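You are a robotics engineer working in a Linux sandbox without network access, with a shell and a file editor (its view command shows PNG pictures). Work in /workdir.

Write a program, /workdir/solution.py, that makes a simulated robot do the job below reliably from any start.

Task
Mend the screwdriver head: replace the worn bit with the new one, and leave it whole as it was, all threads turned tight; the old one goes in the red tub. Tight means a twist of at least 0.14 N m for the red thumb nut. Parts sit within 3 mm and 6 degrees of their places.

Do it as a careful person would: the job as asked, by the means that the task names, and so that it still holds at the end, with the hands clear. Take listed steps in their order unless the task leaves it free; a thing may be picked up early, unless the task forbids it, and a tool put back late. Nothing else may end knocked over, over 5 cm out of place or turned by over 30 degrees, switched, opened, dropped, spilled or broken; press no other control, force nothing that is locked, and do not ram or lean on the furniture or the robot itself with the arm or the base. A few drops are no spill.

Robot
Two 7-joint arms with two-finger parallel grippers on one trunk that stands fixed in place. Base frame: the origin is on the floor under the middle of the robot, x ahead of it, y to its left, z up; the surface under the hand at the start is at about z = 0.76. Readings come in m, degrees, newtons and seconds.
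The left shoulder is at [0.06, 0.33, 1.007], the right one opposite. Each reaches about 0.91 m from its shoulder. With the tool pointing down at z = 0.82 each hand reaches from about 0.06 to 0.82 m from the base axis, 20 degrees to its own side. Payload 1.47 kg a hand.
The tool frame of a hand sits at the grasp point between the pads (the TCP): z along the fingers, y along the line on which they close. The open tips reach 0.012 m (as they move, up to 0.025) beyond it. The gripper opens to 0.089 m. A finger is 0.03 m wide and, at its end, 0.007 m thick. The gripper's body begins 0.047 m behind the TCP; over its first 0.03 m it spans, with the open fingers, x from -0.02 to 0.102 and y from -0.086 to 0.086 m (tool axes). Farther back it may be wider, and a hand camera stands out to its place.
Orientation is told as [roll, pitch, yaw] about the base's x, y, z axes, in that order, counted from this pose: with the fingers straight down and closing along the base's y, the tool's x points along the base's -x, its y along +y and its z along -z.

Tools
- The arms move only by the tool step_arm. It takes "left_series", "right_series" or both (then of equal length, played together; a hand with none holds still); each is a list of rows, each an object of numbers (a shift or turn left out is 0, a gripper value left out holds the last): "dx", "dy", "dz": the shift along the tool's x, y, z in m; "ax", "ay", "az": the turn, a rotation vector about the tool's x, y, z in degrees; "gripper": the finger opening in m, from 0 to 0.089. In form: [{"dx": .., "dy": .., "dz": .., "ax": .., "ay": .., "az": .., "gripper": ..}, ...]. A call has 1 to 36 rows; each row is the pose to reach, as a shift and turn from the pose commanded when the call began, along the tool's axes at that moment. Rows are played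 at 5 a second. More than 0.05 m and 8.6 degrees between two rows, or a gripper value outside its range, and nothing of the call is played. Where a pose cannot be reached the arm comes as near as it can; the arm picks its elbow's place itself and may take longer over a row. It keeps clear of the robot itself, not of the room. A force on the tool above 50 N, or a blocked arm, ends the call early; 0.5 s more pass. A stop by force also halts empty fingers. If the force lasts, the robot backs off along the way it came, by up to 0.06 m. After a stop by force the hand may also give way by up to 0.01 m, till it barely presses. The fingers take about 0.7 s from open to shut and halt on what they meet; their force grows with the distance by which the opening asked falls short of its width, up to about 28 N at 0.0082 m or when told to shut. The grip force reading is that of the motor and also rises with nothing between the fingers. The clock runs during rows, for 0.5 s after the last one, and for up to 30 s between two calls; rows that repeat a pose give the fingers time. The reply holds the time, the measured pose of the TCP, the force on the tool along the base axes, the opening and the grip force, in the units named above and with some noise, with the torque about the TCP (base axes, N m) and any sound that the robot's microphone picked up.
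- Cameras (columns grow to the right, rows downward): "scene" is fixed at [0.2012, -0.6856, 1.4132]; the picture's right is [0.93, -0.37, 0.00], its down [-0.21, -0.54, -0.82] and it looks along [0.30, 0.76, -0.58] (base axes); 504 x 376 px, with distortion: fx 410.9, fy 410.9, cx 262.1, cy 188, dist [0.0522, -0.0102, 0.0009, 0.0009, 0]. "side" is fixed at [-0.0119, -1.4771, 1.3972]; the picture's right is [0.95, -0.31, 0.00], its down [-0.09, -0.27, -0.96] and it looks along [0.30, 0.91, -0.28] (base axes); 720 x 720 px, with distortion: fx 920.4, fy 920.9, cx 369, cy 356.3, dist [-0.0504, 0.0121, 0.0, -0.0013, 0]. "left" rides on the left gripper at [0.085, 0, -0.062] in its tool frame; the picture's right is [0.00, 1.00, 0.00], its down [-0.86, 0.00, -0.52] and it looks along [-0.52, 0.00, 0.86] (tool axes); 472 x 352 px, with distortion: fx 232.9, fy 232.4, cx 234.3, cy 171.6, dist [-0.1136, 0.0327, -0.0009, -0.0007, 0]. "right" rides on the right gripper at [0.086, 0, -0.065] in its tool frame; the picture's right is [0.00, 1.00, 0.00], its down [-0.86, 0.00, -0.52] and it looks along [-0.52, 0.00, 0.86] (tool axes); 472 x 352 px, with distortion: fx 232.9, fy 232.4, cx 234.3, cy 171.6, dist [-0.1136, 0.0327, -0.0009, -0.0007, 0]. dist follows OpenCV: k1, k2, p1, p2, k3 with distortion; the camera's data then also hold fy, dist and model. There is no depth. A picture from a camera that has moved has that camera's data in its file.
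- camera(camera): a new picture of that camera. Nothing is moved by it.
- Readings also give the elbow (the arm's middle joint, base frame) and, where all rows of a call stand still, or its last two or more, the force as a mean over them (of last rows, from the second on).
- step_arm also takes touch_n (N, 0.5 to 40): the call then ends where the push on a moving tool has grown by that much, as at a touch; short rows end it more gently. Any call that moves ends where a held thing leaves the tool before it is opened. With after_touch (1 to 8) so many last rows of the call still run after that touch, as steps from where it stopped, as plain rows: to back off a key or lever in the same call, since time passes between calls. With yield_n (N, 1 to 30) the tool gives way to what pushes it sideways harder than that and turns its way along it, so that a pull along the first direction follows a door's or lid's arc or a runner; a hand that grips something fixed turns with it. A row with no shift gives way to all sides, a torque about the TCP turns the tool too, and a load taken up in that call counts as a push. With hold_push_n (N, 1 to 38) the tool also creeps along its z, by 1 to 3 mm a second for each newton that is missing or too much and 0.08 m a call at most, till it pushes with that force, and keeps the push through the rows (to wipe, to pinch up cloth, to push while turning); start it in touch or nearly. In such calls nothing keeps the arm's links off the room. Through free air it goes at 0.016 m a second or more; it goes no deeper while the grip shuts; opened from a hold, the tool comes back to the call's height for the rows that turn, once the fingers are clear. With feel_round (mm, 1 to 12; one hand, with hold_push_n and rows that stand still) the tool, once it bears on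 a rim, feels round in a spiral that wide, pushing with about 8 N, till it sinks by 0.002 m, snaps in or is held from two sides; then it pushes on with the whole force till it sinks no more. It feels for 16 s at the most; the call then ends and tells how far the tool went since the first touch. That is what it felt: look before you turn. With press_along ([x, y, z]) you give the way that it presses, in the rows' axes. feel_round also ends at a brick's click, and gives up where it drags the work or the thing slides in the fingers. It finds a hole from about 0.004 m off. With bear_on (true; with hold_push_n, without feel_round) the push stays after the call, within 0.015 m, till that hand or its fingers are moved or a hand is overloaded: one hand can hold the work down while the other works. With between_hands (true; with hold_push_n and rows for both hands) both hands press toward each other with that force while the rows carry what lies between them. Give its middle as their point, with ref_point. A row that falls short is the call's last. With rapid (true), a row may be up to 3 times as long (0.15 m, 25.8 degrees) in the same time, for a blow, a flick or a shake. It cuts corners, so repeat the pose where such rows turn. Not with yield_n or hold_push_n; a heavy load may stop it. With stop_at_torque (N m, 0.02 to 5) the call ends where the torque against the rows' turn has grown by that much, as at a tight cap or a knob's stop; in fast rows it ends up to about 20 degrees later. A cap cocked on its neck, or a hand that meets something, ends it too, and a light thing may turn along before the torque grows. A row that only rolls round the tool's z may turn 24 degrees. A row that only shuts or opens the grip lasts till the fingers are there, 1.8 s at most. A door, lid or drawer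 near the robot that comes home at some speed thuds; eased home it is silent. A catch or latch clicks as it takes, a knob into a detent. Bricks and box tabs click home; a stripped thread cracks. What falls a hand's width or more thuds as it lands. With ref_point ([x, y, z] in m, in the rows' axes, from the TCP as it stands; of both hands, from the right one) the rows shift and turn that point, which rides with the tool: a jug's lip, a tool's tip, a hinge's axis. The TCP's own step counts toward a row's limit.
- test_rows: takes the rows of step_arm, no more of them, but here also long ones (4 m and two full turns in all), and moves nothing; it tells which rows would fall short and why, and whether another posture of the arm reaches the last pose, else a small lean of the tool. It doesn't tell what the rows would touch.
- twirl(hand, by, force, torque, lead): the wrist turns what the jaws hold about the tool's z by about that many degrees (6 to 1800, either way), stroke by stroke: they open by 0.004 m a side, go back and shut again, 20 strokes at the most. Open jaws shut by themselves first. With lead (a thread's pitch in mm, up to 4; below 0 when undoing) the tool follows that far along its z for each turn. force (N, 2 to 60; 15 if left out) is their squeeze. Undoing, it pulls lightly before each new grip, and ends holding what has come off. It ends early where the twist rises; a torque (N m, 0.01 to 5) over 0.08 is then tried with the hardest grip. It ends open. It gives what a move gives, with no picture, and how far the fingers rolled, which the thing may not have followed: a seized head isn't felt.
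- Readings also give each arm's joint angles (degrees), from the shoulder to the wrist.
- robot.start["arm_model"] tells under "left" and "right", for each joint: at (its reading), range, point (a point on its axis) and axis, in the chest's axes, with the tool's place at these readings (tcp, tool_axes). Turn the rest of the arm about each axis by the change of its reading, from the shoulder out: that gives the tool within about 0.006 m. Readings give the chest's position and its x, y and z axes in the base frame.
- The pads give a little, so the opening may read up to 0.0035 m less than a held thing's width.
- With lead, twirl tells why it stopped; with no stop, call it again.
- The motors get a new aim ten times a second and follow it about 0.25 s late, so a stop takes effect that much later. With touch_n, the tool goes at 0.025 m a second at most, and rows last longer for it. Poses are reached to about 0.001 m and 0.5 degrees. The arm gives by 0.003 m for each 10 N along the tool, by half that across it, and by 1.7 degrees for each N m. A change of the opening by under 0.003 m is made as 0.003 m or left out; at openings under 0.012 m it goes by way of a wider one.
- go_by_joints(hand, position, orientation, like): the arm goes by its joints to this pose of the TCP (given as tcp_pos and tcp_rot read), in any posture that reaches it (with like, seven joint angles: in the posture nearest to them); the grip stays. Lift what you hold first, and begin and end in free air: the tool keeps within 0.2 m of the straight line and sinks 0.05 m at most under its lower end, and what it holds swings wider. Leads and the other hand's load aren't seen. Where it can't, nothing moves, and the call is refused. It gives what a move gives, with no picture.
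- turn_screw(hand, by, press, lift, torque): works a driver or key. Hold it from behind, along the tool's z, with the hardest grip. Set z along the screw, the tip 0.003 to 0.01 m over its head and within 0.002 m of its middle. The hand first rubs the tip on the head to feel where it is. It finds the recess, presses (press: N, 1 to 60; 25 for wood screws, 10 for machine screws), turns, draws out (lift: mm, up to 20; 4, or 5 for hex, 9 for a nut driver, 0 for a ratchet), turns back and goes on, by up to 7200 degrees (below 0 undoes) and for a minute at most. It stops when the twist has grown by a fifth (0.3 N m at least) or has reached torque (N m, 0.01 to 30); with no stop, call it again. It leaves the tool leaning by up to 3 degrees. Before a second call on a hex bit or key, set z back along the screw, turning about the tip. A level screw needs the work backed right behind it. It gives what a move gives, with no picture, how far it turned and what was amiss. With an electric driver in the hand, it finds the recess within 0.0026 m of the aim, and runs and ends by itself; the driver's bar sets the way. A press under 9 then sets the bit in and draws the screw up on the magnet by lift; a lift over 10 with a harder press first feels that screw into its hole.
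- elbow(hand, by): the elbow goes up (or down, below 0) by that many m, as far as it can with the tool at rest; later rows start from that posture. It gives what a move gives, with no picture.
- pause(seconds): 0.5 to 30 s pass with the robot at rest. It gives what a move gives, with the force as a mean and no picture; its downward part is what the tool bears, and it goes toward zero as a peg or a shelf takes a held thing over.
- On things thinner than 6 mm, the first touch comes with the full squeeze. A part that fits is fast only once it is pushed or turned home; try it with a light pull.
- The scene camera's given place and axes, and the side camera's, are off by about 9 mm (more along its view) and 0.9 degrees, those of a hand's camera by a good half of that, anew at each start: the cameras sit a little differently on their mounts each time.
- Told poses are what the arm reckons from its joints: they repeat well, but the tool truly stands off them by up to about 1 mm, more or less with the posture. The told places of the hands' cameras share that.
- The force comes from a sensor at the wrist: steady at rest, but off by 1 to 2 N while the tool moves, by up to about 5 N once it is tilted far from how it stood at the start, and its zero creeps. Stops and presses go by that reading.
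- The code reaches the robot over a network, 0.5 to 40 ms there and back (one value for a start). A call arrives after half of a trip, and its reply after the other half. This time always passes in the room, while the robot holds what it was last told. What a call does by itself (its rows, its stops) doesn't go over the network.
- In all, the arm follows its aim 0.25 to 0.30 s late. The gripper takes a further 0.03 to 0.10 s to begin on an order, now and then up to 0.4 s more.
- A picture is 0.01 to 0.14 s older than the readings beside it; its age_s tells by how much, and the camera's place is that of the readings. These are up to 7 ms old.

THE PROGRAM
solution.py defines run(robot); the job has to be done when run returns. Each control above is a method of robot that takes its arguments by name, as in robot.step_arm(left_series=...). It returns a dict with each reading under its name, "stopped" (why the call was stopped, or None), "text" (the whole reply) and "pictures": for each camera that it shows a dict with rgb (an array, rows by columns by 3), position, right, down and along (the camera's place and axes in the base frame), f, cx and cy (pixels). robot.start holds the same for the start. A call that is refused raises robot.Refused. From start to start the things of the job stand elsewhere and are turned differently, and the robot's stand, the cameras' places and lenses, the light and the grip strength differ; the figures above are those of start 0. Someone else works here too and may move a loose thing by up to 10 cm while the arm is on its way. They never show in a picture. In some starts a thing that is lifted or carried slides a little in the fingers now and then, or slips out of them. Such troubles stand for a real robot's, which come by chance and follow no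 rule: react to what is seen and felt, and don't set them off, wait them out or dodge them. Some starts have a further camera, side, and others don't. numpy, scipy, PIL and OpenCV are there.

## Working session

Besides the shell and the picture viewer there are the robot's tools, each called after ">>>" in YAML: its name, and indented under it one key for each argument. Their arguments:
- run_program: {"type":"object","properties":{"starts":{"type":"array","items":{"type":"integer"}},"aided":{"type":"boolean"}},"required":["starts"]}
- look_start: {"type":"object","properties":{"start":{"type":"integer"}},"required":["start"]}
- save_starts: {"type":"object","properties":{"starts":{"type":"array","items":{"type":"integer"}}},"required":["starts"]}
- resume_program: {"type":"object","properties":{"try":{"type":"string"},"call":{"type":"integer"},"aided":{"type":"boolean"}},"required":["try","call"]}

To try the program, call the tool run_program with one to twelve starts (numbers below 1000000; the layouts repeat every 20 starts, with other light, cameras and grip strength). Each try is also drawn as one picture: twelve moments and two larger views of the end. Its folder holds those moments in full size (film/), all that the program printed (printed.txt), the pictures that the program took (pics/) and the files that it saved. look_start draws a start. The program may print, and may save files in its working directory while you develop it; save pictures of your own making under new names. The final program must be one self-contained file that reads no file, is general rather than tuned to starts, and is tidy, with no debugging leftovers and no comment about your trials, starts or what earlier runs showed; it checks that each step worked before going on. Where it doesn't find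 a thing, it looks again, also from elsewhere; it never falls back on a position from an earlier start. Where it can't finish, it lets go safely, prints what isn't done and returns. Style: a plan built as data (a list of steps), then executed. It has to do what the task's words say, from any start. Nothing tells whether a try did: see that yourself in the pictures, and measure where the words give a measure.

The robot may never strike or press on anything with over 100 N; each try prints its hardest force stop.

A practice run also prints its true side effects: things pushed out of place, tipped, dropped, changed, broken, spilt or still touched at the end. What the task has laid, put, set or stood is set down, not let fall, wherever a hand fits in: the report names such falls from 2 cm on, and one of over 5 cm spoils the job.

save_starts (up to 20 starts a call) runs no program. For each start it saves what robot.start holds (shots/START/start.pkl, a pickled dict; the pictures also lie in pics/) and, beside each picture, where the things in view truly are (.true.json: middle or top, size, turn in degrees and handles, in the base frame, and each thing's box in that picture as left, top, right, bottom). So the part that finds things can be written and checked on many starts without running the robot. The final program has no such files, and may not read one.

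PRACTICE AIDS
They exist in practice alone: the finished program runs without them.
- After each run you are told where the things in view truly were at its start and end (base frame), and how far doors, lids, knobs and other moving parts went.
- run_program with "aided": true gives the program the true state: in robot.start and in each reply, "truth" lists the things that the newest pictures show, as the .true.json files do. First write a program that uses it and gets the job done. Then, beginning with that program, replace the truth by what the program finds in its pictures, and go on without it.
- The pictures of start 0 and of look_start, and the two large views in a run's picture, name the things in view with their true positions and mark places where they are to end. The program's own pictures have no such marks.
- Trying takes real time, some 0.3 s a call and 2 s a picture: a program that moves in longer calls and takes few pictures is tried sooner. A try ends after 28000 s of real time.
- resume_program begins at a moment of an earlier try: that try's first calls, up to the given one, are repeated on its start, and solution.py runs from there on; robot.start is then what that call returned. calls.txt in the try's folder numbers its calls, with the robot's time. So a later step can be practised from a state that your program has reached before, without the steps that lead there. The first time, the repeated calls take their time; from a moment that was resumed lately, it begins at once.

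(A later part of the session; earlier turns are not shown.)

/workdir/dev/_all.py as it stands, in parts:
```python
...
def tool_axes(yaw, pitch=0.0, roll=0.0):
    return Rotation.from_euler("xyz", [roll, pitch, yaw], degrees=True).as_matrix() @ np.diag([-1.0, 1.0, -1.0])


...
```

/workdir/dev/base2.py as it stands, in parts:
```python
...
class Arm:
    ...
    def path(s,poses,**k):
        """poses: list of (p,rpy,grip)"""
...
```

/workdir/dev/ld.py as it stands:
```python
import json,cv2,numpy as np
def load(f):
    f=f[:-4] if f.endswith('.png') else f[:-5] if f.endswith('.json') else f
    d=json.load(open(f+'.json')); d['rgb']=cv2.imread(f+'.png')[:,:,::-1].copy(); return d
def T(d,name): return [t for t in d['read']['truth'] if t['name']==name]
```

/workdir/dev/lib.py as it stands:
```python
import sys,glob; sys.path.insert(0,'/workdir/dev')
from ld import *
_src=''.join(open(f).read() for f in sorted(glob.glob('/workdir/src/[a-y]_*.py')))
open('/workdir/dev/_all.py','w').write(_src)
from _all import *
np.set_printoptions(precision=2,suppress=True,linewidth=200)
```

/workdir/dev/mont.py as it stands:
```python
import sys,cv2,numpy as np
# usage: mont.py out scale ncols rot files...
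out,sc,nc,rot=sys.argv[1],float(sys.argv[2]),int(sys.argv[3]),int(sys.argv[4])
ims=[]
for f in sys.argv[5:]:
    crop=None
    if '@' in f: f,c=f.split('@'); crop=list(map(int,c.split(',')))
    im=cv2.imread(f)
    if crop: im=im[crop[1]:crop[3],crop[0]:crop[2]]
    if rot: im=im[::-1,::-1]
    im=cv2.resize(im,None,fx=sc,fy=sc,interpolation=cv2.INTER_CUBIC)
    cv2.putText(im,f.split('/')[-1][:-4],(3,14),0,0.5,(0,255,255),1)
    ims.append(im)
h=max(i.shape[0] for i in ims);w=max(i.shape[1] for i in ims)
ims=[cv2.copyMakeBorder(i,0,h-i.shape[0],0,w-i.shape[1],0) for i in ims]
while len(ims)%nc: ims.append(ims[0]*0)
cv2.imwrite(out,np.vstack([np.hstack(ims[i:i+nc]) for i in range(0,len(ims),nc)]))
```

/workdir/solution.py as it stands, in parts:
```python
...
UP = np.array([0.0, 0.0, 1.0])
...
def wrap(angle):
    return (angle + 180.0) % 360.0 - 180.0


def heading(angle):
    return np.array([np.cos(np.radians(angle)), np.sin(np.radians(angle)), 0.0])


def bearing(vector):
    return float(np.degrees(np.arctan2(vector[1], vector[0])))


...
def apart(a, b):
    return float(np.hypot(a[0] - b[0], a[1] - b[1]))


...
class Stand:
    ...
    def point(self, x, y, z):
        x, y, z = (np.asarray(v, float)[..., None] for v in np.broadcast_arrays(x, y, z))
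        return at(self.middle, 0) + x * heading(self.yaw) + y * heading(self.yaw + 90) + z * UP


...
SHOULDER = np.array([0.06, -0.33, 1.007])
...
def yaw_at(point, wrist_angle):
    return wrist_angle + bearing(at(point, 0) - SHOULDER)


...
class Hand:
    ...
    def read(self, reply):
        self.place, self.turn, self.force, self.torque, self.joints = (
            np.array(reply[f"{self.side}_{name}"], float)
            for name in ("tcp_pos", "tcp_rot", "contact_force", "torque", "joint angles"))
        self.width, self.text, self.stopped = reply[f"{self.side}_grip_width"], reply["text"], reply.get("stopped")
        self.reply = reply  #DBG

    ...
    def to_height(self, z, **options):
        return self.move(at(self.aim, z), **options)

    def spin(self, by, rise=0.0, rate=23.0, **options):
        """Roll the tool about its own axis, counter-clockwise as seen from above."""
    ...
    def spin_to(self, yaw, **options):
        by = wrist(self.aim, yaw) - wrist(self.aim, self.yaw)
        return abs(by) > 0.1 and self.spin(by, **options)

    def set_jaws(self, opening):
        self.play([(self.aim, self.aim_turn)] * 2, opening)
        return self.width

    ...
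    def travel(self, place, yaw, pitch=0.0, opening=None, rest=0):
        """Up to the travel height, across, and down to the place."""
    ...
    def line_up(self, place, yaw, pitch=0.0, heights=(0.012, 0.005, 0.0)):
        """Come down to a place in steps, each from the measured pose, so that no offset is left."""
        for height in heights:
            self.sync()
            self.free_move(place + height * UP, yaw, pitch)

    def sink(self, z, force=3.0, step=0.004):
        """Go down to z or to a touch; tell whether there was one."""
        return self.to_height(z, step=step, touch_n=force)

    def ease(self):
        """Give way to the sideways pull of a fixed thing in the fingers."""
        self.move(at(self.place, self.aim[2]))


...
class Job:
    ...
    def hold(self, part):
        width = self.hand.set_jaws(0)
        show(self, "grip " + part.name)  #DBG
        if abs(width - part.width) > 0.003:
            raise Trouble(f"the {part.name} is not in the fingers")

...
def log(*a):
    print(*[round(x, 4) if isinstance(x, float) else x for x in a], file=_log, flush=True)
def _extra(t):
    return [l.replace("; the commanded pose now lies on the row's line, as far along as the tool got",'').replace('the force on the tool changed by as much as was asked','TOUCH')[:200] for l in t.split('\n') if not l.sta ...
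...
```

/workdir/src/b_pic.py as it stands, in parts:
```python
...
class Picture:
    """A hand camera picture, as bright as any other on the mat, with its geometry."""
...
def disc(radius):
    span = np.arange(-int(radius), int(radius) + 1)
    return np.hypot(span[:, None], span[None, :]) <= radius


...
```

```bash
cd /workdir; for s in 0 3 4 5 7 8; do echo -n "start $s: "; awk '/== lift_off collar/,/lifted/' runs/012_start$s/log.txt | grep -E 'pull' | sed -e 's/.*F \[[^,]*,[^,]*, \([^]]*\)\].*w [0-9.]*/\1/' | tr '\n' ' '; python3 -c "
import json,glob
d=json.load(open(glob.glob('runs/012_start$s/*seated_collar.json')[0]))['read']; print(d['right_grasp_force'])"; done; python3 - <<'E'
import pickle,json,glob
st=pickle.load(open('/workdir/shots/0/start.pkl','rb'))
print(st['arm_model']['right'])
for s in (0,4,5):
    d=json.load(open(glob.glob(f'/workdir/runs/012_start{s}/*fail.json')[0]))['read']; print(s,d['right_tcp_pos'],d['right_tcp_rot'],d['right_joint angles'],d['right_elbow'])
for f in sorted(glob.glob('/workdir/runs/012_start4/p*.json'))[::3]:
    import numpy as np
    d=json.load(open(f))['read']; p=d['right_tcp_pos']; phi=np.degrees(np.arctan2(p[1]+.33,p[0]-.06)); rel=(d['right_tcp_rot'][2]-phi)%360
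    print(f[-22:-5],p,d['right_joint angles'],round(phi),round(d['right_joint angles'][6]-(180-rel)))
E
tail -4 runs/012_start4/calls.txt | cut -c1-400
```

```text
start 0: -6.0 -12.6 -17.4 -0.4 heard: pop -0.4 -0.7 27.7
start 3: -7.7 -14.7 0.3 heard: pop -0.2 -0.2 -0.3 27.3
start 4: -6.6 -13.0 0.1 heard: pop 0.3 0.1 0.2 28.0
start 5: -5.9 -0.3 heard: pop 0.1 -0.2 -0.1 0.1 27.7
start 7: -7.9 -1.0 heard: pop -0.7 0.0 -0.3 -0.4 27.8
start 8: -8.0 -16.0 -0.7 heard: pop 0.1 -0.1 -0.3 28.2
{'at': [62.66, -29.29, -23.72, 115.79, -11.37, 91.35, -138.55], 'range': [[-175.0, 175.0], [-116.0, 118.0], [-175.0, 175.0], [-3.0, 181.0], [-175.0, 175.0], [-95.0, 178.0], [-175.0, 175.0]], 'point': [[0.06, -0.33, 0.0], [0.06, -0.33, 0.0], [-0.0058, -0.4573, 0.2555], [0.0322, -0.4298, 0.2791], [0.2977, -0.2159, 0.3632], [0.2977, -0.2159, 0.3632], [0.3547, -0.1656, 0.2662]], 'axis': [[0.0, 0.0, 1.0], [-0.8883, 0.4592, 0.0], [-0.2247, -0.4346, 0.8721], [-0.6521, 0.7321, 0.1968], [0.7497, 0.6614, 0.0238], [-0.6616, 0.7499, -0.0002], [0.0004, 0.0001, -1.0]], 'slides': [False, False, False, False, False, False, False], 'tcp': [0.3548, -0.1656, 0.1164], 'tool_axes': [[-1.0, 0.0005, -0.0004], [0.0005, 1.0, 0.0001], [0.0004, 0.0001, -1.0]]}
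0 [0.549, 0.0753, 0.989] [0.0, -10.0, -148.5] [40.7, 60.8, -9.8, 18.5, 9.8, 110.9, 6.4] [0.279, -0.1528, 1.1048]
4 [0.3425, -0.1641, 0.9908] [-0.1, -0.1, 85.2] [-32.0, 106.3, 139.9, 130.4, -67.2, 137.8, -164.3] [0.3261, -0.4559, 0.9629]
5 [0.6604, -0.1511, 0.9885] [0.0, -11.7, -156.2] [-158.8, -63.3, 147.6, 15.2, 27.0, 115.1, -11.7] [0.3328, -0.254, 1.099]
tart4/p001_survey [0.47, 0.132, 1.0999] [59.8, 11.5, -21.2, 90.7, 31.6, 61.0, -61.5] 48 -20
tart4/p004_survey [0.4703, -0.4878, 1.1008] [29.3, 15.9, -76.0, 89.6, 37.1, 109.1, -134.1] -21 -23
2_start4/p007_cal [0.5476, -0.1451, 0.9874] [77.1, 18.4, -64.1, 101.9, 17.5, 70.7, -56.0] 21 -13
2_start4/p010_cal [0.5295, -0.1824, 0.987] [90.7, 48.7, -98.8, 105.9, 48.1, 85.8, 99.0] 17 -34
p013_put_firstnut [0.4078, -0.2656, 0.832] [70.5, -16.6, -61.7, 150.2, -23.4, 40.4, -137.0] 10 18
016_put_secondnut [0.4463, -0.0411, 0.8317] [-17.0, 23.5, 56.1, 123.1, -27.0, 46.6, -139.2] 37 19
t4/p019_held_yoke [0.5224, -0.1885, 0.9895] [-32.0, 2.8, 50.0, 111.1, -2.6, 67.2, -23.5] 17 2
/p022_over_barrel [0.5388, -0.1719, 0.9544] [-26.9, 10.6, 48.3, 110.2, -9.3, 63.1, -17.3] 18 7
p025_held2_barrel [0.3839, -0.1215, 0.8584] [-26.5, -12.4, 59.4, 143.3, 15.3, 43.9, -39.1] 33 -12
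028_seated_spring [0.5387, -0.1724, 0.8799] [-29.9, 19.0, 51.5, 116.3, -18.5, 53.1, -11.2] 18 13
4/p031_put_spring [0.4679, -0.3136, 0.8388] [-44.2, 0.2, 46.5, 140.2, -0.1, 39.5, -27.7] 2 0
/p034_held_collar [0.5396, -0.1718, 0.9911] [-33.6, 9.4, 55.3, 106.2, -8.4, 68.3, -18.2] 18 6
rt4/p037_over_bit [0.533, -0.1661, 0.9524] [-27.8, 4.8, 58.1, 120.2, -37.1, 56.9, -81.8] 19 31
_start4/p040_tub2 [0.4957, 0.2151, 0.8752] [11.7, 66.5, 58.7, 61.5, -16.4, 66.3, -80.0] 51 -1
43_gripped_newbit [0.5789, -0.359, 0.8163] [-60.1, 41.9, 64.4, 113.2, -46.4, 56.0, -122.5] -3 31
/p046_left_newbit [0.5389, -0.1722, 0.955] [-39.5, 14.9, 62.8, 109.7, -14.9, 64.4, -13.6] 18 11
p049_carry_collar [0.5384, -0.171, 0.9598] [-40.9, 14.8, 64.4, 109.4, -14.6, 64.9, -13.3] 18 11
/p052_find_spring [0.4686, -0.3136, 0.8491] [-57.6, -1.9, 60.0, 139.4, 2.2, 41.6, -29.2] 2 -1
055_fitted_spring [0.5394, -0.1715, 0.8809] [-39.0, 24.2, 62.5, 115.8, -26.2, 55.1, -5.6] 18 19
58_gripped_barrel [0.3845, -0.1219, 0.8079] [-60.6, -13.5, 95.3, 145.4, 23.3, 35.2, -44.5] 33 -17
/p061_left_barrel [0.5387, -0.1719, 0.9556] [-44.6, 17.5, 69.1, 109.8, -18.1, 64.8, -11.0] 18 13
4/p064_carry_yoke [0.5229, -0.1871, 0.9592] [-60.3, 30.2, 89.3, 112.6, -31.9, 70.2, -1.9] 17 24
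67_find_secondnut [0.446, -0.0406, 0.8422] [-29.5, 34.2, 71.8, 121.5, -40.8, 54.3, 5.7] 37 29
tart4/p070_onstud [0.5693, -0.145, 0.9172] [-42.0, 56.5, 87.9, 100.5, -57.3, 82.5, -124.5] 20 36
_gripped_firstnut [0.4077, -0.2658, 0.7874] [-82.4, 64.7, 91.0, 146.1, -74.3, 69.5, -149.0] 10 -309
472 633.3 s step_arm
473 634.9 s step_arm
474 636.2 s step_arm
475 636.2 s camera
```

```bash
cd /workdir; cat > dev/x1.py <<'E'

def lateral(h):
    e=np.array(h.reply['right_elbow'])-SHOULDER; w=h.place-SHOULDER
    return round(float(e@heading(bearing(w)+90)),3)
def nutyaw(job,p):
    r=job.robot.camera(camera='right')
    t=min([t for t in r['truth'] if 'nut' in t['name']],key=lambda t:apart(t['centre'],p)); return t['yaw']
def exp(self):
    hand, part = self.hand, self.parts['first nut']
    tcp = self.stand.point(part.out, 0, part.seat + part.grip)
    yaw = yaw_at(tcp, 180)
    hand.travel(tcp + 0.04 * UP, yaw, opening=0.03)
    print('lat',lateral(hand),hand.joints)
    t=hand.reply['time_s']; hand.read(self.robot.elbow(hand='right',by=0.3)); print('lat',lateral(hand),hand.joints,round(hand.reply['time_s']-t,1),((hand.place-hand.aim)*1000).round(1),_extra(hand.text))
    hand.line_up(tcp + 0.017 * UP, yaw, heights=(0.008, 0))
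    hand.sink(tcp[2], 5)
    n0=nutyaw(self,tcp)
    self.hold(part); hand.ease(); y0=hand.turn[2]
    def rep():
        T=[hand.torque[2]]
        for _ in range(3):
            hand.read(self.robot.pause(seconds=0.5)); T.append(hand.torque[2])
        log('hand',round(wrap(hand.turn[2]-y0),1),'nut',wrap(nutyaw(self,tcp)-n0),'T',np.array(T),'w',hand.width,*_extra(hand.text))
    rep()
    for _ in range(6): hand.spin(3); rep()
    hand.spin(20); rep(); hand.spin(-20); rep()
    for _ in range(22):
        hand.spin(-4); s=hand.text; rep()
        if 'heard' in s: log(_extra(s))
    hand.set_jaws(0.03); rep()
    for k in range(4):
        for a in (335,25):
            hand.spin_to(yaw_at(tcp,a)); log('spin',a,lateral(hand),hand.joints)
    hand.to_height(0.97)
Job.exp=exp
PLAN=[('survey',),('exp',)]
E
cat src/[a-z]_*.py dev/x1.py > solution.py
```

```text
(no output)
```

>>> run_program:
  starts: [4,7]
  aided: true

```text
start 4: the program ran to its end; ended at 196 s after 210 calls; force stops 0; side effects: none; picture: runs/013_start4/film.png
truly, at the start (base frame, m): service stand middle [0.539, -0.172, 0.83], turned -138.0 degrees; new bit middle [0.579, -0.359, 0.8], turned -115.0 degrees; brass barrel middle [0.539, -0.172, 0.848], turned -138.0 degrees; nose yoke middle [0.534, -0.166, 0.897], turned -138.0 degrees; red thumb nut middle [0.569, -0.145, 0.891], turned -138.0 degrees; red thumb nut middle [0.51, -0.199, 0.891], turned -138.0 degrees; head scrap top [0.483, 0.231, 0.764], turned -53.0 degrees; red tub middle [0.483, 0.231, 0.777], turned -53.0 degrees; green bit stand middle [0.579, -0.359, 0.769], turned -115.0 degrees
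truly, at the end (base frame, m): service stand middle [0.54, -0.172, 0.83], turned -138.0 degrees; new bit middle [0.579, -0.359, 0.8], turned -115.0 degrees; brass barrel middle [0.54, -0.172, 0.848], turned -138.0 degrees; nose yoke middle [0.534, -0.165, 0.897], turned -138.0 degrees; red thumb nut middle [0.569, -0.145, 0.891], turned -138.0 degrees; red thumb nut middle [0.51, -0.199, 0.891], turned -162.0 degrees; head scrap top [0.483, 0.231, 0.764], turned -53.0 degrees; green bit stand middle [0.579, -0.359, 0.769], turned -115.0 degrees; tape strip middle [0.689, -0.232, 0.76], turned -90.0 degrees; screwdriver head leaflet middle [0.814, -0.076, 0.893], turned -88.0 degrees; torn foam tray middle [0.787, -0.385, 0.767], turned -92.0 degrees
truly, parts that move: screwdriver trigger turns from 0 (shut) to 3 (open) degrees: -0 at the start, -0 to -0 on the way, -0 at the end; separator door turns from 0 (shut) to 110 (open) degrees: 0 at the start, 0 to 0 on the way, 0 at the end; screwdriver direction switch slides from -4 (shut) to 4 (open) mm: -4 at the start, -4 to -4 on the way, -4 at the end
lat 0.076 [101.1  16.2 -90.3 118.2  18.   63.  -14.1]
lat 0.051 [100.7  10.7 -88.  118.5  12.   61.6  -9.4] 1.0 [ 0.1 -0.6  0.1] ['right hand out of reach, approached as far as the arm can: row 1']

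start 7: the program ran to its end; ended at 194 s after 210 calls; force stops 0; side effects: none; picture: runs/013_start7/film.png
truly, at the start (base frame, m): service stand middle [0.388, -0.143, 0.83], turned -94.0 degrees; new bit middle [0.534, -0.327, 0.8], turned -59.0 degrees; brass barrel middle [0.388, -0.143, 0.848], turned -94.0 degrees; nose yoke middle [0.38, -0.142, 0.897], turned -94.0 degrees; red thumb nut middle [0.391, -0.103, 0.891], turned -94.0 degrees; red thumb nut middle [0.385, -0.183, 0.891], turned -94.0 degrees; head scrap top [0.417, 0.201, 0.764], turned -86.0 degrees; green bit stand middle [0.534, -0.327, 0.769], turned -59.0 degrees; red tub middle [0.417, 0.201, 0.777], turned -86.0 degrees; tape strip middle [0.657, -0.227, 0.76], turned -86.0 degrees
truly, at the end (base frame, m): service stand middle [0.388, -0.143, 0.83], turned -94.0 degrees; new bit middle [0.534, -0.327, 0.8], turned -59.0 degrees; brass barrel middle [0.388, -0.143, 0.848], turned -94.0 degrees; nose yoke middle [0.38, -0.142, 0.897], turned -94.0 degrees; red thumb nut middle [0.391, -0.103, 0.891], turned -94.0 degrees; red thumb nut middle [0.385, -0.183, 0.891], turned -118.0 degrees; head scrap top [0.417, 0.201, 0.764], turned -86.0 degrees; green bit stand middle [0.534, -0.327, 0.769], turned -59.0 degrees; tape strip middle [0.657, -0.227, 0.76], turned -86.0 degrees; round sticker middle [0.698, -0.159, 0.76], turned -15.0 degrees
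truly, parts that move: separator door turns from 0 (shut) to 110 (open) degrees: 0 at the start, 0 to 0 on the way, 0 at the end; vibration dial turns from -110 (shut) to 110 (open) degrees: -0 at the start, -0 to -0 on the way, -0 at the end; screwdriver trigger turns from 0 (shut) to 3 (open) degrees: -0 at the start, -0 to -0 on the way, -0 at the end; screwdriver direction switch slides from -4 (shut) to 4 (open) mm: -4 at the start, -4 to -4 on the way, -4 at the end
lat -0.043 [ 46.9 -22.3 -20.7 140.1  -8.8  61.3   7.5]
lat -0.042 [ 46.9 -22.4 -20.7 140.2  -8.8  61.3   7.6] 0.8 [ 0.   0.2 -0.2] ['right hand out of reach, approached as far as the arm can: row 1']
```

```bash
cd /workdir; paste <(grep -E '^(hand|spin|\[)' runs/013_start4/log.txt | cut -c1-90) <(grep -E '^(hand|spin|\[)' runs/013_start7/log.txt| cut -c1-90) | expand -t 75
```

```text
hand 0.0 nut 1.0 T [ 0.   -0.07  0.02 -0.08] w 0.0217                      hand -0.1 nut 0.0 T [ 0.05 -0.11 -0.01  0.  ] w 0.0216
hand 3.1 nut 4.0 T [-0.06 -0.05 -0.07 -0.01] w 0.0217                      hand 2.9 nut 3.0 T [0.04 0.04 0.06 0.08] w 0.0216
hand 6.0 nut 7.0 T [-0.04  0.04 -0.04  0.05] w 0.0217                      hand 5.7 nut 7.0 T [ 0.01 -0.01 -0.01  0.04] w 0.0216
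hand 9.0 nut 10.0 T [-0.03 -0.03  0.02 -0.02] w 0.0217                     hand 8.9 nut 10.0 T [-0.08 -0.07 -0.07 -0.06] w 0.0216
hand 12.1 nut 14.0 T [ 0.    0.05 -0.01 -0.02] w 0.0217                    hand 11.9 nut 13.0 T [-0.03 -0.05  0.03  0.04] w 0.0216
hand 15.4 nut 17.0 T [-0.03  0.01  0.    0.02] w 0.0217                    hand 14.8 nut 16.0 T [ 0.   -0.04  0.   -0.05] w 0.0216
hand 18.4 nut 20.0 T [-0.03  0.03 -0.01  0.04] w 0.0217                    hand 17.7 nut 19.0 T [-0.04 -0.03 -0.03 -0.03] w 0.0216
hand 37.9 nut 40.0 T [ 0.03  0.02  0.01 -0.01] w 0.0217                    hand 37.9 nut 40.0 T [-0.02 -0.01 -0.01 -0.02] w 0.0216
hand 18.4 nut 21.0 T [ 0.03 -0.03  0.02 -0.01] w 0.0217                    hand 18.0 nut 20.0 T [-0.02 -0.04 -0.04 -0.04] w 0.0216
hand 14.4 nut 17.0 T [ 0.    0.    0.03 -0.01] w 0.0217                    hand 13.9 nut 17.0 T [ 0.    0.03 -0.04 -0.04] w 0.0216
hand 10.2 nut 15.0 T [ 0.04  0.02  0.   -0.03] w 0.0217                    hand 10.0 nut 14.0 T [-0.03  0.04 -0.03  0.03] w 0.0216
hand 6.4 nut 14.0 T [ 0.04 -0.03 -0.01 -0.03] w 0.0213                     hand 6.2 nut 11.0 T [ 0.   -0.04 -0.01  0.  ] w 0.0216
hand 2.5 nut 10.0 T [ 0.07 -0.03  0.    0.06] w 0.0213                     hand 1.9 nut 10.0 T [ 0.04 -0.02  0.04 -0.07] w 0.0212
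hand -1.6 nut 6.0 T [ 0.04  0.   -0.05  0.04] w 0.0213                     hand -1.8 nut 7.0 T [ 0.07 -0.03 -0.04  0.01] w 0.0212
hand -5.9 nut 3.0 T [ 0.13  0.07 -0.04  0.07] w 0.0213                     hand -5.8 nut 3.0 T [0.07 0.1  0.01 0.07] w 0.0212
hand -9.7 nut -1.0 T [0.1  0.   0.05 0.03] w 0.0207                        hand -9.9 nut 0.0 T [ 0.12 -0.03  0.03  0.05] w 0.0208
hand -13.6 nut -4.0 T [0.16 0.05 0.09 0.06] w 0.0207                       hand -13.9 nut -4.0 T [0.14 0.07 0.08 0.01] w 0.0208
hand -17.8 nut -7.0 T [0.2  0.08 0.07 0.02] w 0.0207                       hand -18.1 nut -7.0 T [0.14 0.06 0.12 0.07] w 0.0208
hand -21.6 nut -10.0 T [0.22 0.06 0.12 0.05] w 0.0213                      hand -21.7 nut -10.0 T [0.2  0.06 0.04 0.09] w 0.0208
hand -25.5 nut -14.0 T [0.23 0.1  0.06 0.04] w 0.0213                      hand -25.7 nut -13.0 T [0.24 0.18 0.07 0.1 ] w 0.0212
hand -29.6 nut -17.0 T [0.31 0.2  0.17 0.12] w 0.0213                      hand -29.7 nut -17.0 T [0.25 0.15 0.12 0.14] w 0.0212
hand -33.7 nut -20.0 T [0.27 0.19 0.18 0.11] w 0.0213                      hand -33.9 nut -20.0 T [0.28 0.24 0.17 0.09] w 0.0212
hand -37.7 nut -23.0 T [0.3  0.18 0.15 0.11] w 0.0217                      hand -37.9 nut -23.0 T [0.3  0.2  0.1  0.09] w 0.0212
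hand -41.6 nut -23.0 T [0.22 0.12 0.08 0.09] w 0.0217                      hand -41.9 nut -23.0 T [0.27 0.15 0.11 0.18] w 0.0216
hand -45.5 nut -23.0 T [0.22 0.12 0.06 0.08] w 0.022                       hand -46.0 nut -24.0 T [0.25 0.13 0.08 0.09] w 0.0221
hand -49.5 nut -24.0 T [0.18 0.08 0.04 0.07] w 0.022                       hand -49.8 nut -24.0 T [0.2  0.08 0.07 0.15] w 0.0221
hand -53.8 nut -24.0 T [ 0.16  0.05  0.03 -0.03] w 0.022                   hand -53.9 nut -24.0 T [ 0.19  0.04  0.11 -0.01] w 0.0221
hand -57.8 nut -24.0 T [ 0.11  0.05  0.02 -0.06] w 0.022                   hand -58.0 nut -24.0 T [ 0.1   0.07 -0.04  0.05] w 0.0221
hand -62.0 nut -24.0 T [ 0.03 -0.05 -0.03 -0.01] w 0.0217                  hand -62.0 nut -24.0 T [ 0.05  0.   -0.01 -0.01] w 0.0216
hand -65.9 nut -23.0 T [ 0.02 -0.09 -0.04 -0.05] w 0.0213                  hand -66.1 nut -24.0 T [-0.01 -0.06 -0.09 -0.08] w 0.0212
hand -69.7 nut -24.0 T [0.18 0.06 0.08 0.08] w 0.0207                      hand -69.9 nut -24.0 T [0.13 0.04 0.07 0.05] w 0.0208
hand -69.7 nut -24.0 T [0. 0. 0. 0.] w 0.03                                hand -69.9 nut -24.0 T [-0.01 -0.01 -0.01 -0.01] w 0.03
spin 335 0.021 [  66.4    5.5  -51.   122.2    5.    54.4 -158.8]          spin 335 -0.099 [  73.4  -26.4  -46.7  144.1  -22.7   56.8 -136.8]
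spin 25 0.197 [ 94.2  47.2 -93.4 118.4  49.6  73.3 120.1]                  spin 25 0.001 [ 23.6 -18.1   0.7 144.9   0.1  53.2 155.2]
spin 335 0.022 [  68.9    5.8  -53.8  122.3    5.7   54.3 -159.3]          spin 335 -0.098 [  72.7  -26.3  -45.9  144.2  -22.5   56.7 -137. ]
spin 25 0.195 [ 94.2  46.7 -93.3 118.3  49.3  73.2 119.9]                  spin 25 0.002 [ 22.7 -18.2   1.6 145.1   0.5  53.  154.6]
spin 335 0.022 [  67.8    5.7  -52.5  122.1    5.2   54.5 -158.9]          spin 335 -0.098 [  72.5  -26.3  -45.9  144.3  -22.3   56.4 -137. ]
spin 25 0.195 [ 94.6  46.1 -93.2 118.7  48.7  72.3 120.5]                  spin 25 0.006 [ 20.8 -18.4   3.3 145.2   1.4  52.9 154.1]
spin 335 0.022 [  67.3    5.8  -52.   122.     5.3   54.5 -159. ]          spin 335 -0.094 [  71.5  -25.9  -44.8  144.3  -21.6   56.5 -137.5]
spin 25 0.189 [ 94.5  44.9 -92.7 118.8  47.9  71.7 120.7]                  spin 25 0.004 [ 21.7 -18.2   2.5 145.    1.1  53.1 154.2]
```

```bash
cd /workdir; python3 dev/mont.py m.png 2 7 0 $(for s in 4 7 8; do for f in runs/012_start$s/p*find_*.png; do echo $f@160,90,310,260; done; done); python3 dev/mont.py m2.png 2 7 0 $(for s in 4 7 8; do for f in runs/012_start$s/p*carry_*.png; do echo $f@160,150,310,320; done; done); ls runs/012_start4/p*find_*.png | wc -l
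```

```text
7
```

View /workdir/m.png

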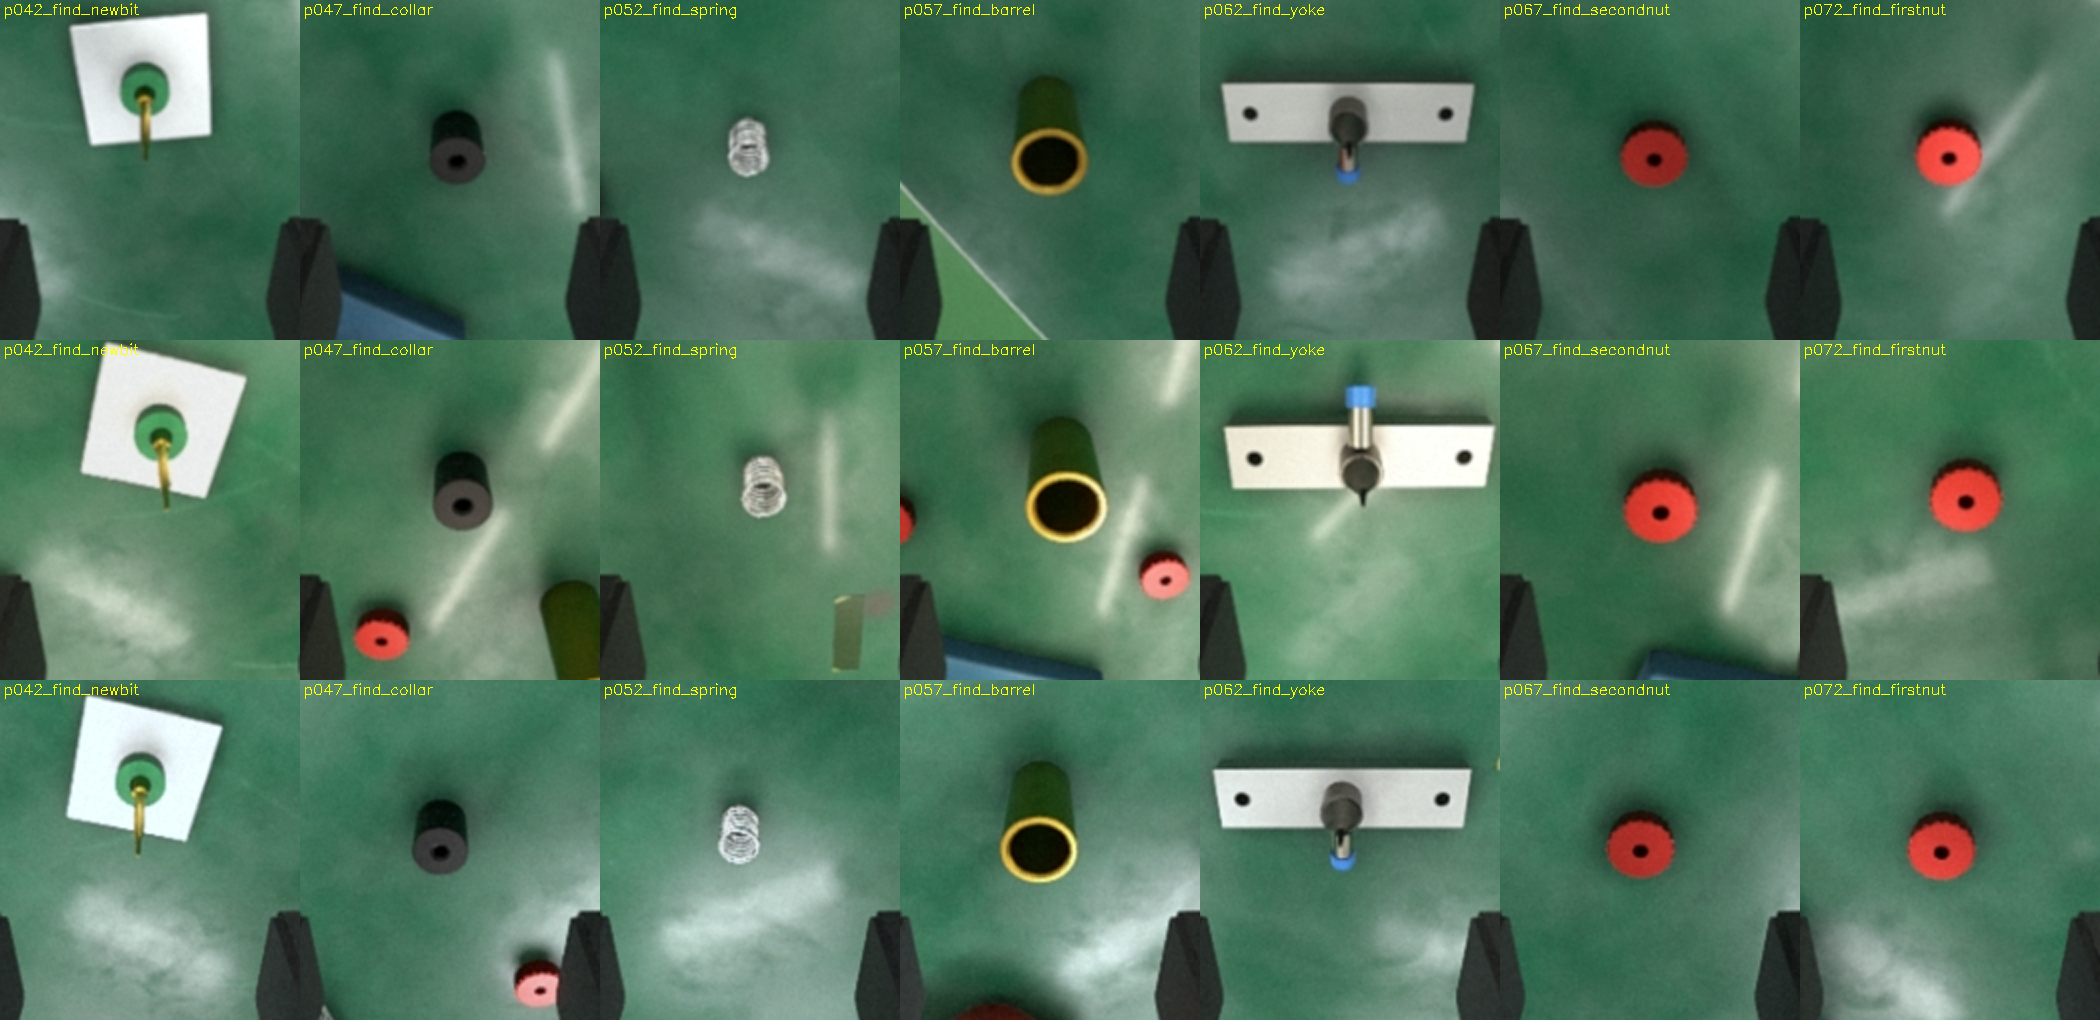

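View /workdir/m2.png

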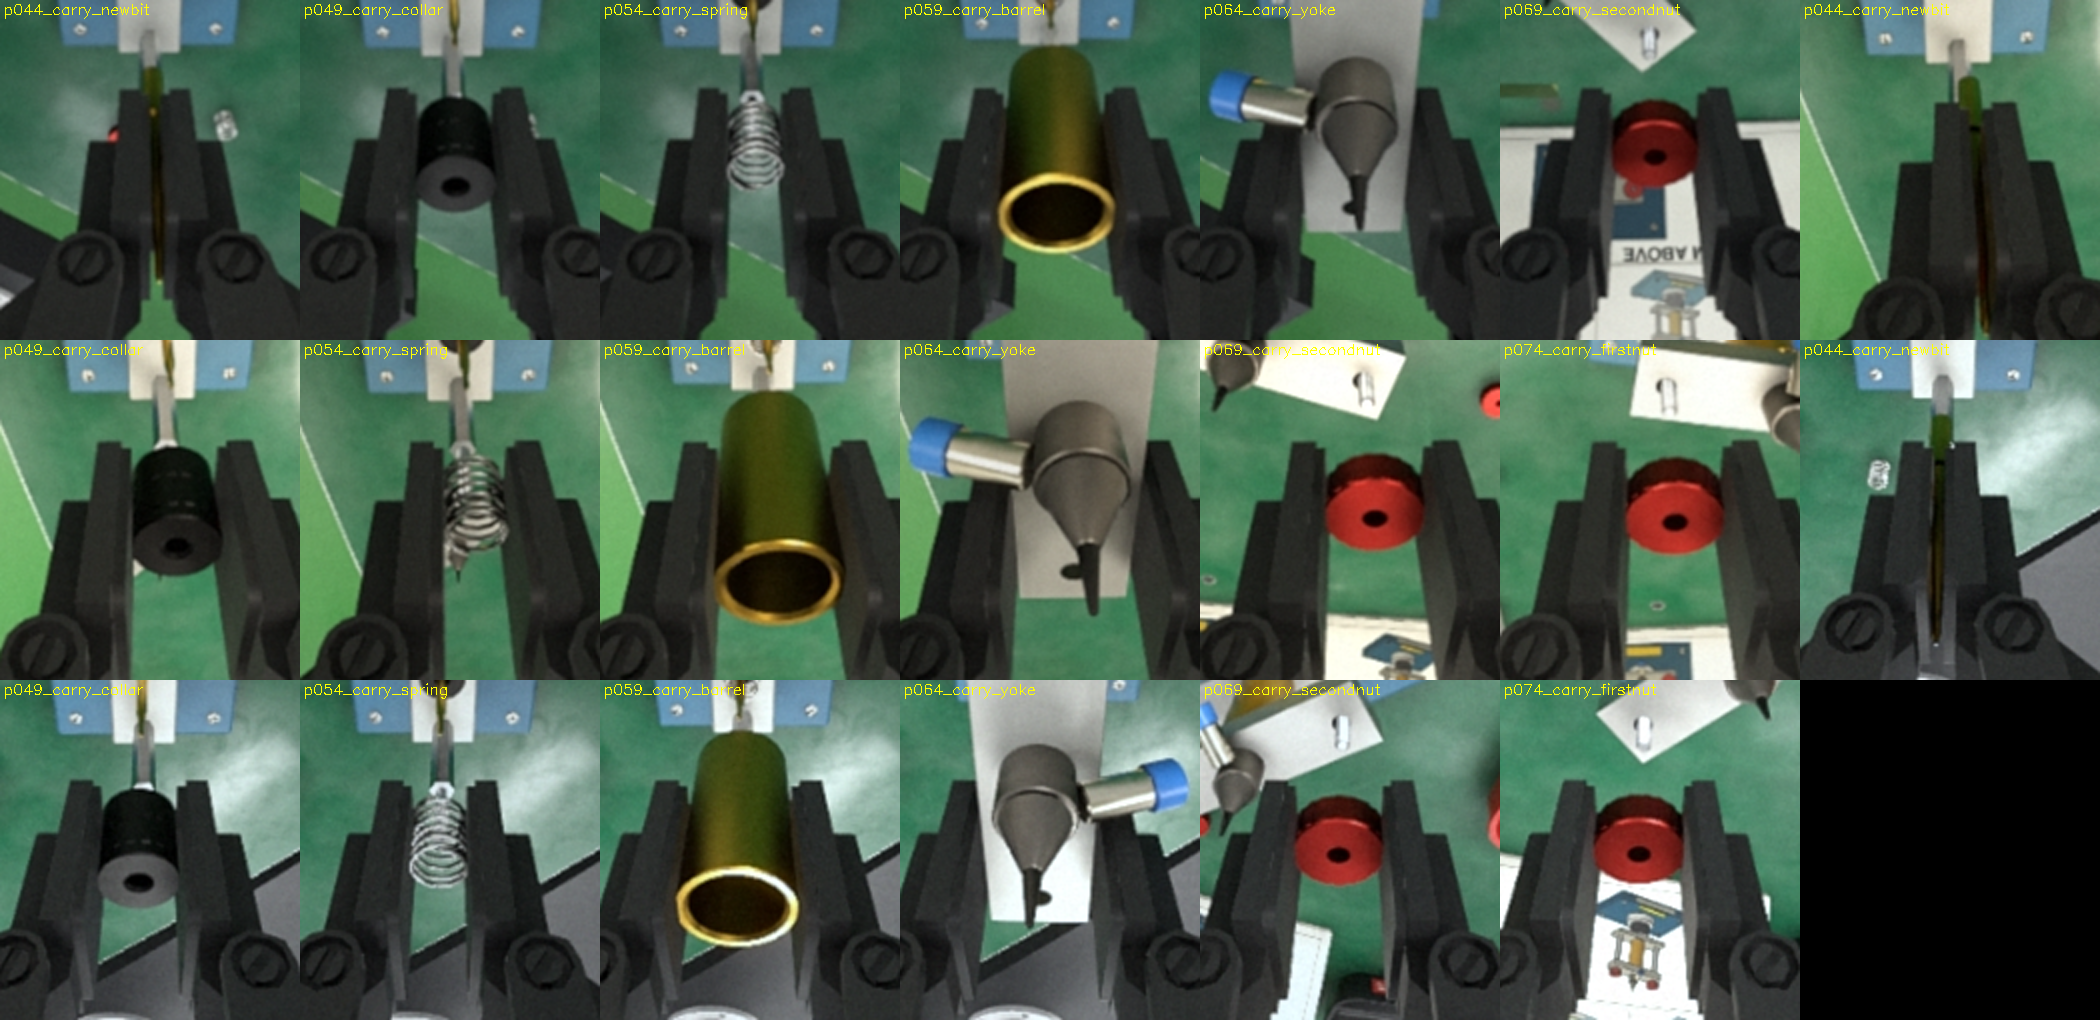

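```bash
cd /workdir; cat > dev/slides.py <<'E'
from lib import *
import os
for run in sys.argv[1:]:
    out=[]
    for f in sorted(glob.glob(run+'/p*.json')):
        tag=os.path.basename(f)[5:-5]
        if not tag.startswith(('held','carry','gripped','seated','tub2')): continue
        r=json.load(open(f))['read']; p=np.array(r['right_tcp_pos']); R=tool_axes(*r['right_tcp_rot'][::-1])
        c=[t for t in r['truth'] if 'centre' in t and any(k in t['name'] for k in ('nut','yoke','barrel','spring','collar',' bit')) and 'stand' not in t['name']]
        key=[k for k in ('nut','yoke','barrel','spring','collar','new','worn') if k in tag] or ['worn']
        c=[t for t in c if key[0] in t['name']]
        if not c: continue
        t=min(c,key=lambda t:np.linalg.norm(t['centre']-p)); d=R.T@(t['centre']-p)*1000
        out.append('%s(%.0f,%.0f,%.0f;%s)'%(tag.replace('first','1').replace('second','2'),*d,t['tilt']))
    print(run,' '.join(out))
E
python3 dev/slides.py runs/012_start*; grep -h "down \|in tub" runs/012_start*/log.txt | awk '{print $2,$3,$6,$7}' | sed 's/\[[^ ]* //; s/t[0-9]* //' | sort | tr '\n' ';'
```

```text
runs/012_start0 held_1nut(0,-0,23;0) held2_1nut(0,-1,22;0) held_2nut(2,-0,22;0) held2_2nut(1,-0,22;0) seated_yoke(22,-9,3;0) held_yoke(22,-9,3;0) held2_yoke(23,-9,3;0) seated_barrel(-0,-0,23;0) held_barrel(-1,-0,23;0) held2_barrel(-0,-0,24;0) seated_spring(0,-0,18;0) held_spring(0,-0,19;0) held2_spring(0,0,20;0) seated_collar(1,-0,18;0) held_collar(1,0,18;0) held2_collar(1,-0,18;0)
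runs/012_start3 held_1nut(0,0,22;0) held2_1nut(1,0,23;0) held_2nut(0,-0,22;0) held2_2nut(0,0,22;0) seated_yoke(23,-9,2;0) held_yoke(23,-9,2;0) held2_yoke(23,-9,3;0) seated_barrel(1,-0,24;0) held_barrel(0,-0,26;0) held2_barrel(1,-1,26;0) seated_spring(-0,-0,20;0) held_spring(0,0,20;0) held2_spring(-0,0,19;0) seated_collar(1,-0,18;0) held_collar(1,-0,18;0) held2_collar(1,-0,18;0) held_worn(11,-1,46;0) tub2(12,-1,47;64) gripped_newbit(0,0,16;1) carry_newbit(0,-1,18;0) gripped_collar(2,-1,16;0)
runs/012_start4 held_1nut(0,0,22;0) held2_1nut(0,0,22;1) held_2nut(-1,0,22;0) held2_2nut(-1,0,22;0) seated_yoke(24,-8,2;1) held_yoke(23,-8,2;1) held2_yoke(24,-8,2;0) seated_barrel(-0,0,24;0) held_barrel(0,0,24;0) held2_barrel(-0,0,24;0) seated_spring(0,-0,19;0) held_spring(0,0,19;0) held2_spring(0,-0,19;0) seated_collar(-1,-0,18;0) held_collar(-1,-0,18;0) held2_collar(-1,-0,18;1) held_worn(5,0,26;1) tub2(4,0,25;65) gripped_newbit(1,-0,16;1) carry_newbit(1,1,16;0) gripped_collar(0,-0,17;0) carry_collar(0,0,17;0) gripped_spring(2,0,18;0) carry_spring(0,0,19;0) gripped_barrel(0,0,23;0) carry_barrel(-1,0,23;0) gripped_yoke(22,-8,3;0) carry_yoke(22,-8,2;0) gripped_2nut(0,-0,21;0) carry_2nut(1,0,21;1) gripped_1nut(-1,0,21;1)
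runs/012_start5 held_1nut(-0,0,22;0) held2_1nut(0,1,22;0) held_2nut(1,1,22;0) held2_2nut(0,-0,22;0) seated_yoke(23,8,3;0) held_yoke(23,9,3;0) held2_yoke(24,9,3;0) seated_barrel(-0,0,23;0) held_barrel(-1,-0,23;0) held2_barrel(-1,0,24;0) seated_spring(-0,0,18;0) held_spring(-0,0,19;0) held2_spring(-0,0,18;0) seated_collar(-1,0,18;0) held_collar(-1,0,18;0) held2_collar(-0,1,18;0)
runs/012_start7 held_1nut(-1,0,22;0) held2_1nut(-1,0,23;0) held_2nut(-0,-0,23;0) held2_2nut(-0,0,22;1) seated_yoke(23,-7,3;0) held_yoke(23,-8,2;0) held2_yoke(23,-8,3;0) seated_barrel(-0,1,25;0) held_barrel(-0,0,25;0) held2_barrel(-0,0,24;0) seated_spring(0,0,19;0) held_spring(0,0,19;0) held2_spring(1,0,19;0) seated_collar(-0,1,18;0) held_collar(0,0,18;0) held2_collar(0,-0,18;0) held_worn(4,0,26;1) tub2(5,-0,26;65) gripped_newbit(-1,1,16;0) carry_newbit(0,0,16;0) gripped_collar(0,1,18;0) carry_collar(0,0,19;0) gripped_spring(0,1,19;1) carry_spring(0,0,20;1) gripped_barrel(-0,1,23;0) carry_barrel(-0,1,23;0) gripped_yoke(23,-8,2;0) carry_yoke(24,-8,2;0) gripped_2nut(-1,1,21;1) carry_2nut(-0,0,21;1) gripped_1nut(0,1,20;1) carry_1nut(-1,0,20;1)
runs/012_start8 held_1nut(-0,0,23;0) held2_1nut(-0,0,23;0) held_2nut(-0,-0,21;0) held2_2nut(-1,0,22;0) seated_yoke(22,8,3;0) held_yoke(22,7,3;0) held2_yoke(22,8,3;0) seated_barrel(-0,-1,23;0) held_barrel(-1,-1,23;0) held2_barrel(-1,-1,23;0) seated_spring(-0,-1,19;1) held_spring(0,-0,19;1) held2_spring(0,-1,19;1) seated_collar(-1,-0,18;0) held_collar(-0,0,19;0) held2_collar(-1,-0,19;0) held_worn(4,-0,25;1) tub2(4,0,26;64) gripped_newbit(0,0,17;0) carry_newbit(1,-0,16;0) gripped_collar(-0,-0,17;1) carry_collar(-0,-1,17;0) gripped_spring(-0,-1,18;0) carry_spring(1,-0,18;0) gripped_barrel(1,-0,23;0) carry_barrel(1,-0,24;1) gripped_yoke(23,8,3;0) carry_yoke(23,8,3;1)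 gripped_2nut(-0,-1,21;0) carry_2nut(0,0,20;0) gripped_1nut(1,0,20;1) carry_1nut(0,1,20;1)
barrel 0.8079] [0.1,;barrel 0.8084] [0.0,;barrel 0.808] [0.0,;barrel 0.8096] [0.0,;barrel 0.809] [0.2,;barrel 0.8107] [0.1,;collar 0.7887] [0.0,;collar 0.7892] [-0.1,;collar 0.7893] [0.1,;collar 0.7894] [0.1,;collar 0.7895] [0.0,;collar 0.789] [0.2,;firsnut -0.0699, 0.7882];firsnut -0.1292, 0.7888];firsnut -0.1414, 0.788];firsnut -0.1658, 0.7885];firsnut -0.2658, 0.7882];firsnut 0.0052, 0.7885];second nu-0.0404, 0.7884];second nu-0.069, 0.7883];second nu-0.2055, 0.7877];second nu-0.2236, 0.788];second nu-0.3344, 0.7878];second nu0.0055, 0.7884];spring 0.7884] [0.3,;spring 0.7885] [0.1,;spring 0.7887] [-0.1,;spring 0.7888] [0.0,;spring 0.788] [-0.3,;spring 0.789] [-0.2,;tub 0.7928] [-0.1,;tub 0.7981] [-0.1,;tub 0.7987] [0.4,;tub 0.7993] [0.0,;yoke 0.7861] [0.1,;yoke 0.7863] [0.1,;yoke 0.7867] [-0.1,;yoke 0.7867] [-0.1,;yoke 0.787] [-0.3,;yoke 0.787] [0.0,;
```

```bash
cd /workdir; cat > dev/t5.py <<'E'
from lib import *
fs=[f for s in (4,7,8) for f in sorted(glob.glob(f'runs/012_start{s}/p*find_*.json')) if 'newbit' not in f and 'first' not in f]
rows=[]
for f in fs:
    d=load(f); p=Picture(d,np.array(d['mount']))
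    r,g,b=p.r,p.g,p.b
    light=p.rgb.min(-1)
    tex=cv2.GaussianBlur(np.abs(cv2.GaussianBlur(light,(0,0),0.5)-cv2.GaussianBlur(light,(0,0),1.5)),(0,0),1.5)
    th=cv2.morphologyEx(light,cv2.MORPH_TOPHAT,disc(14).astype('uint8'))
    dark=(g<42)|((g<125)&(r>0.85*g)&(r<1.3*g)&(b>0.75*g))
    brass=(b<0.5*g)&(r>1.15*b)|((r>1.4*b)&(g>1.2*b))
    ims=[p.rgb,np.dstack([p.red,brass,dark])*255,np.dstack([tex*20]*3)]
    rows.append(np.vstack([cv2.resize(np.clip(i,0,255).astype('uint8')[90:220,170:300],None,fx=1.1,fy=1.1) for i in ims]))
cv2.imwrite('m.png',np.hstack(rows)[:,:,::-1])
E
python3 dev/t5.py; python3 dev/mont.py m2.png 0.9 4 0 runs/012_start{4,7,8}/p*_tub{,2,3}.png runs/012_start3/p*_{tub2,tub3,fail}.png; grep -h -o "felt.*" runs/012_start8/log.txt; cat runs/011_start1/printed.txt | head -4; grep -h "in tub" runs/012_start*/log.txt | cut -c1-200
```

```text
felt 0.1 t378 [0.4207, -0.0987, 0.8751] [-0.1, 0.2, 133.9] e [0.0, 0.0, 0.0] F [-0.1, -0.3, 0.8] Tz 0.0 w 0.004 the right tool went since the first touch: [-0.0002, 0.0001, -0.0127] stopped in row 5 (right hand): it sank and bears again, or is held from two sides; the commanded pose is now the measured one
L t 3.8 [0.2206, 0.4985, 1.1803] [0.0, 0.1, 0.0] e [0.6, -1.5, 0.3] F [0.3, 0.0, 0.1] T [-0.01, 0.03, 0.01] w 0.0888 g 0.1 j7 -158.5
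jump t 5.9 [0.4199, -0.4006, 1.1507] [0.2, 0.1, -90.1] e [-0.1, -0.6, 0.7] F [0.0, 0.0, 0.1] T [-0.02, 0.0, 0.01] w 0.0888 g 0.0 j7 -100.5
[  -9.   -19.3   -1.7  106.1   -0.4   93.  -100.5]
 t 7.6 [0.4703, -0.4889, 1.0999] [0.3, 30.9, -89.7] e [0.3, -0.6, -0.2] F [-0.8, -0.3, -0.2] T [0.03, -0.09, -0.05] w 0.0888 g 0.1 j7 -125.8
  in tub t338 [0.4701, 0.0313, 0.7928] [-0.1, 36.8, -79.8] e [1.3, -0.6, -1.2] F [0.3, 0.0, 0.2] Tz 0.03 w 0.0017
  in tub t334 [0.4957, 0.2141, 0.7981] [-0.1, 36.8, -50.0] e [0.2, -1.9, -0.0] F [-0.3, -0.4, 1.0] Tz -0.06 w 0.004 stopped in row 11 (right hand): TOUCH
  in tub t328 [0.4157, 0.1792, 0.7987] [0.4, 36.7, -89.8] e [0.5, -0.5, -0.0] F [1.2, -0.2, -0.3] Tz 0.11 w 0.004 stopped in row 11 (right hand): TOUCH
  in tub t342 [0.4632, 0.1113, 0.7993] [0.0, 36.7, -89.8] e [-0.6, 0.0, -0.0] F [-1.3, -0.6, 0.5] Tz -0.11 w 0.004 stopped in row 11 (right hand): TOUCH
```

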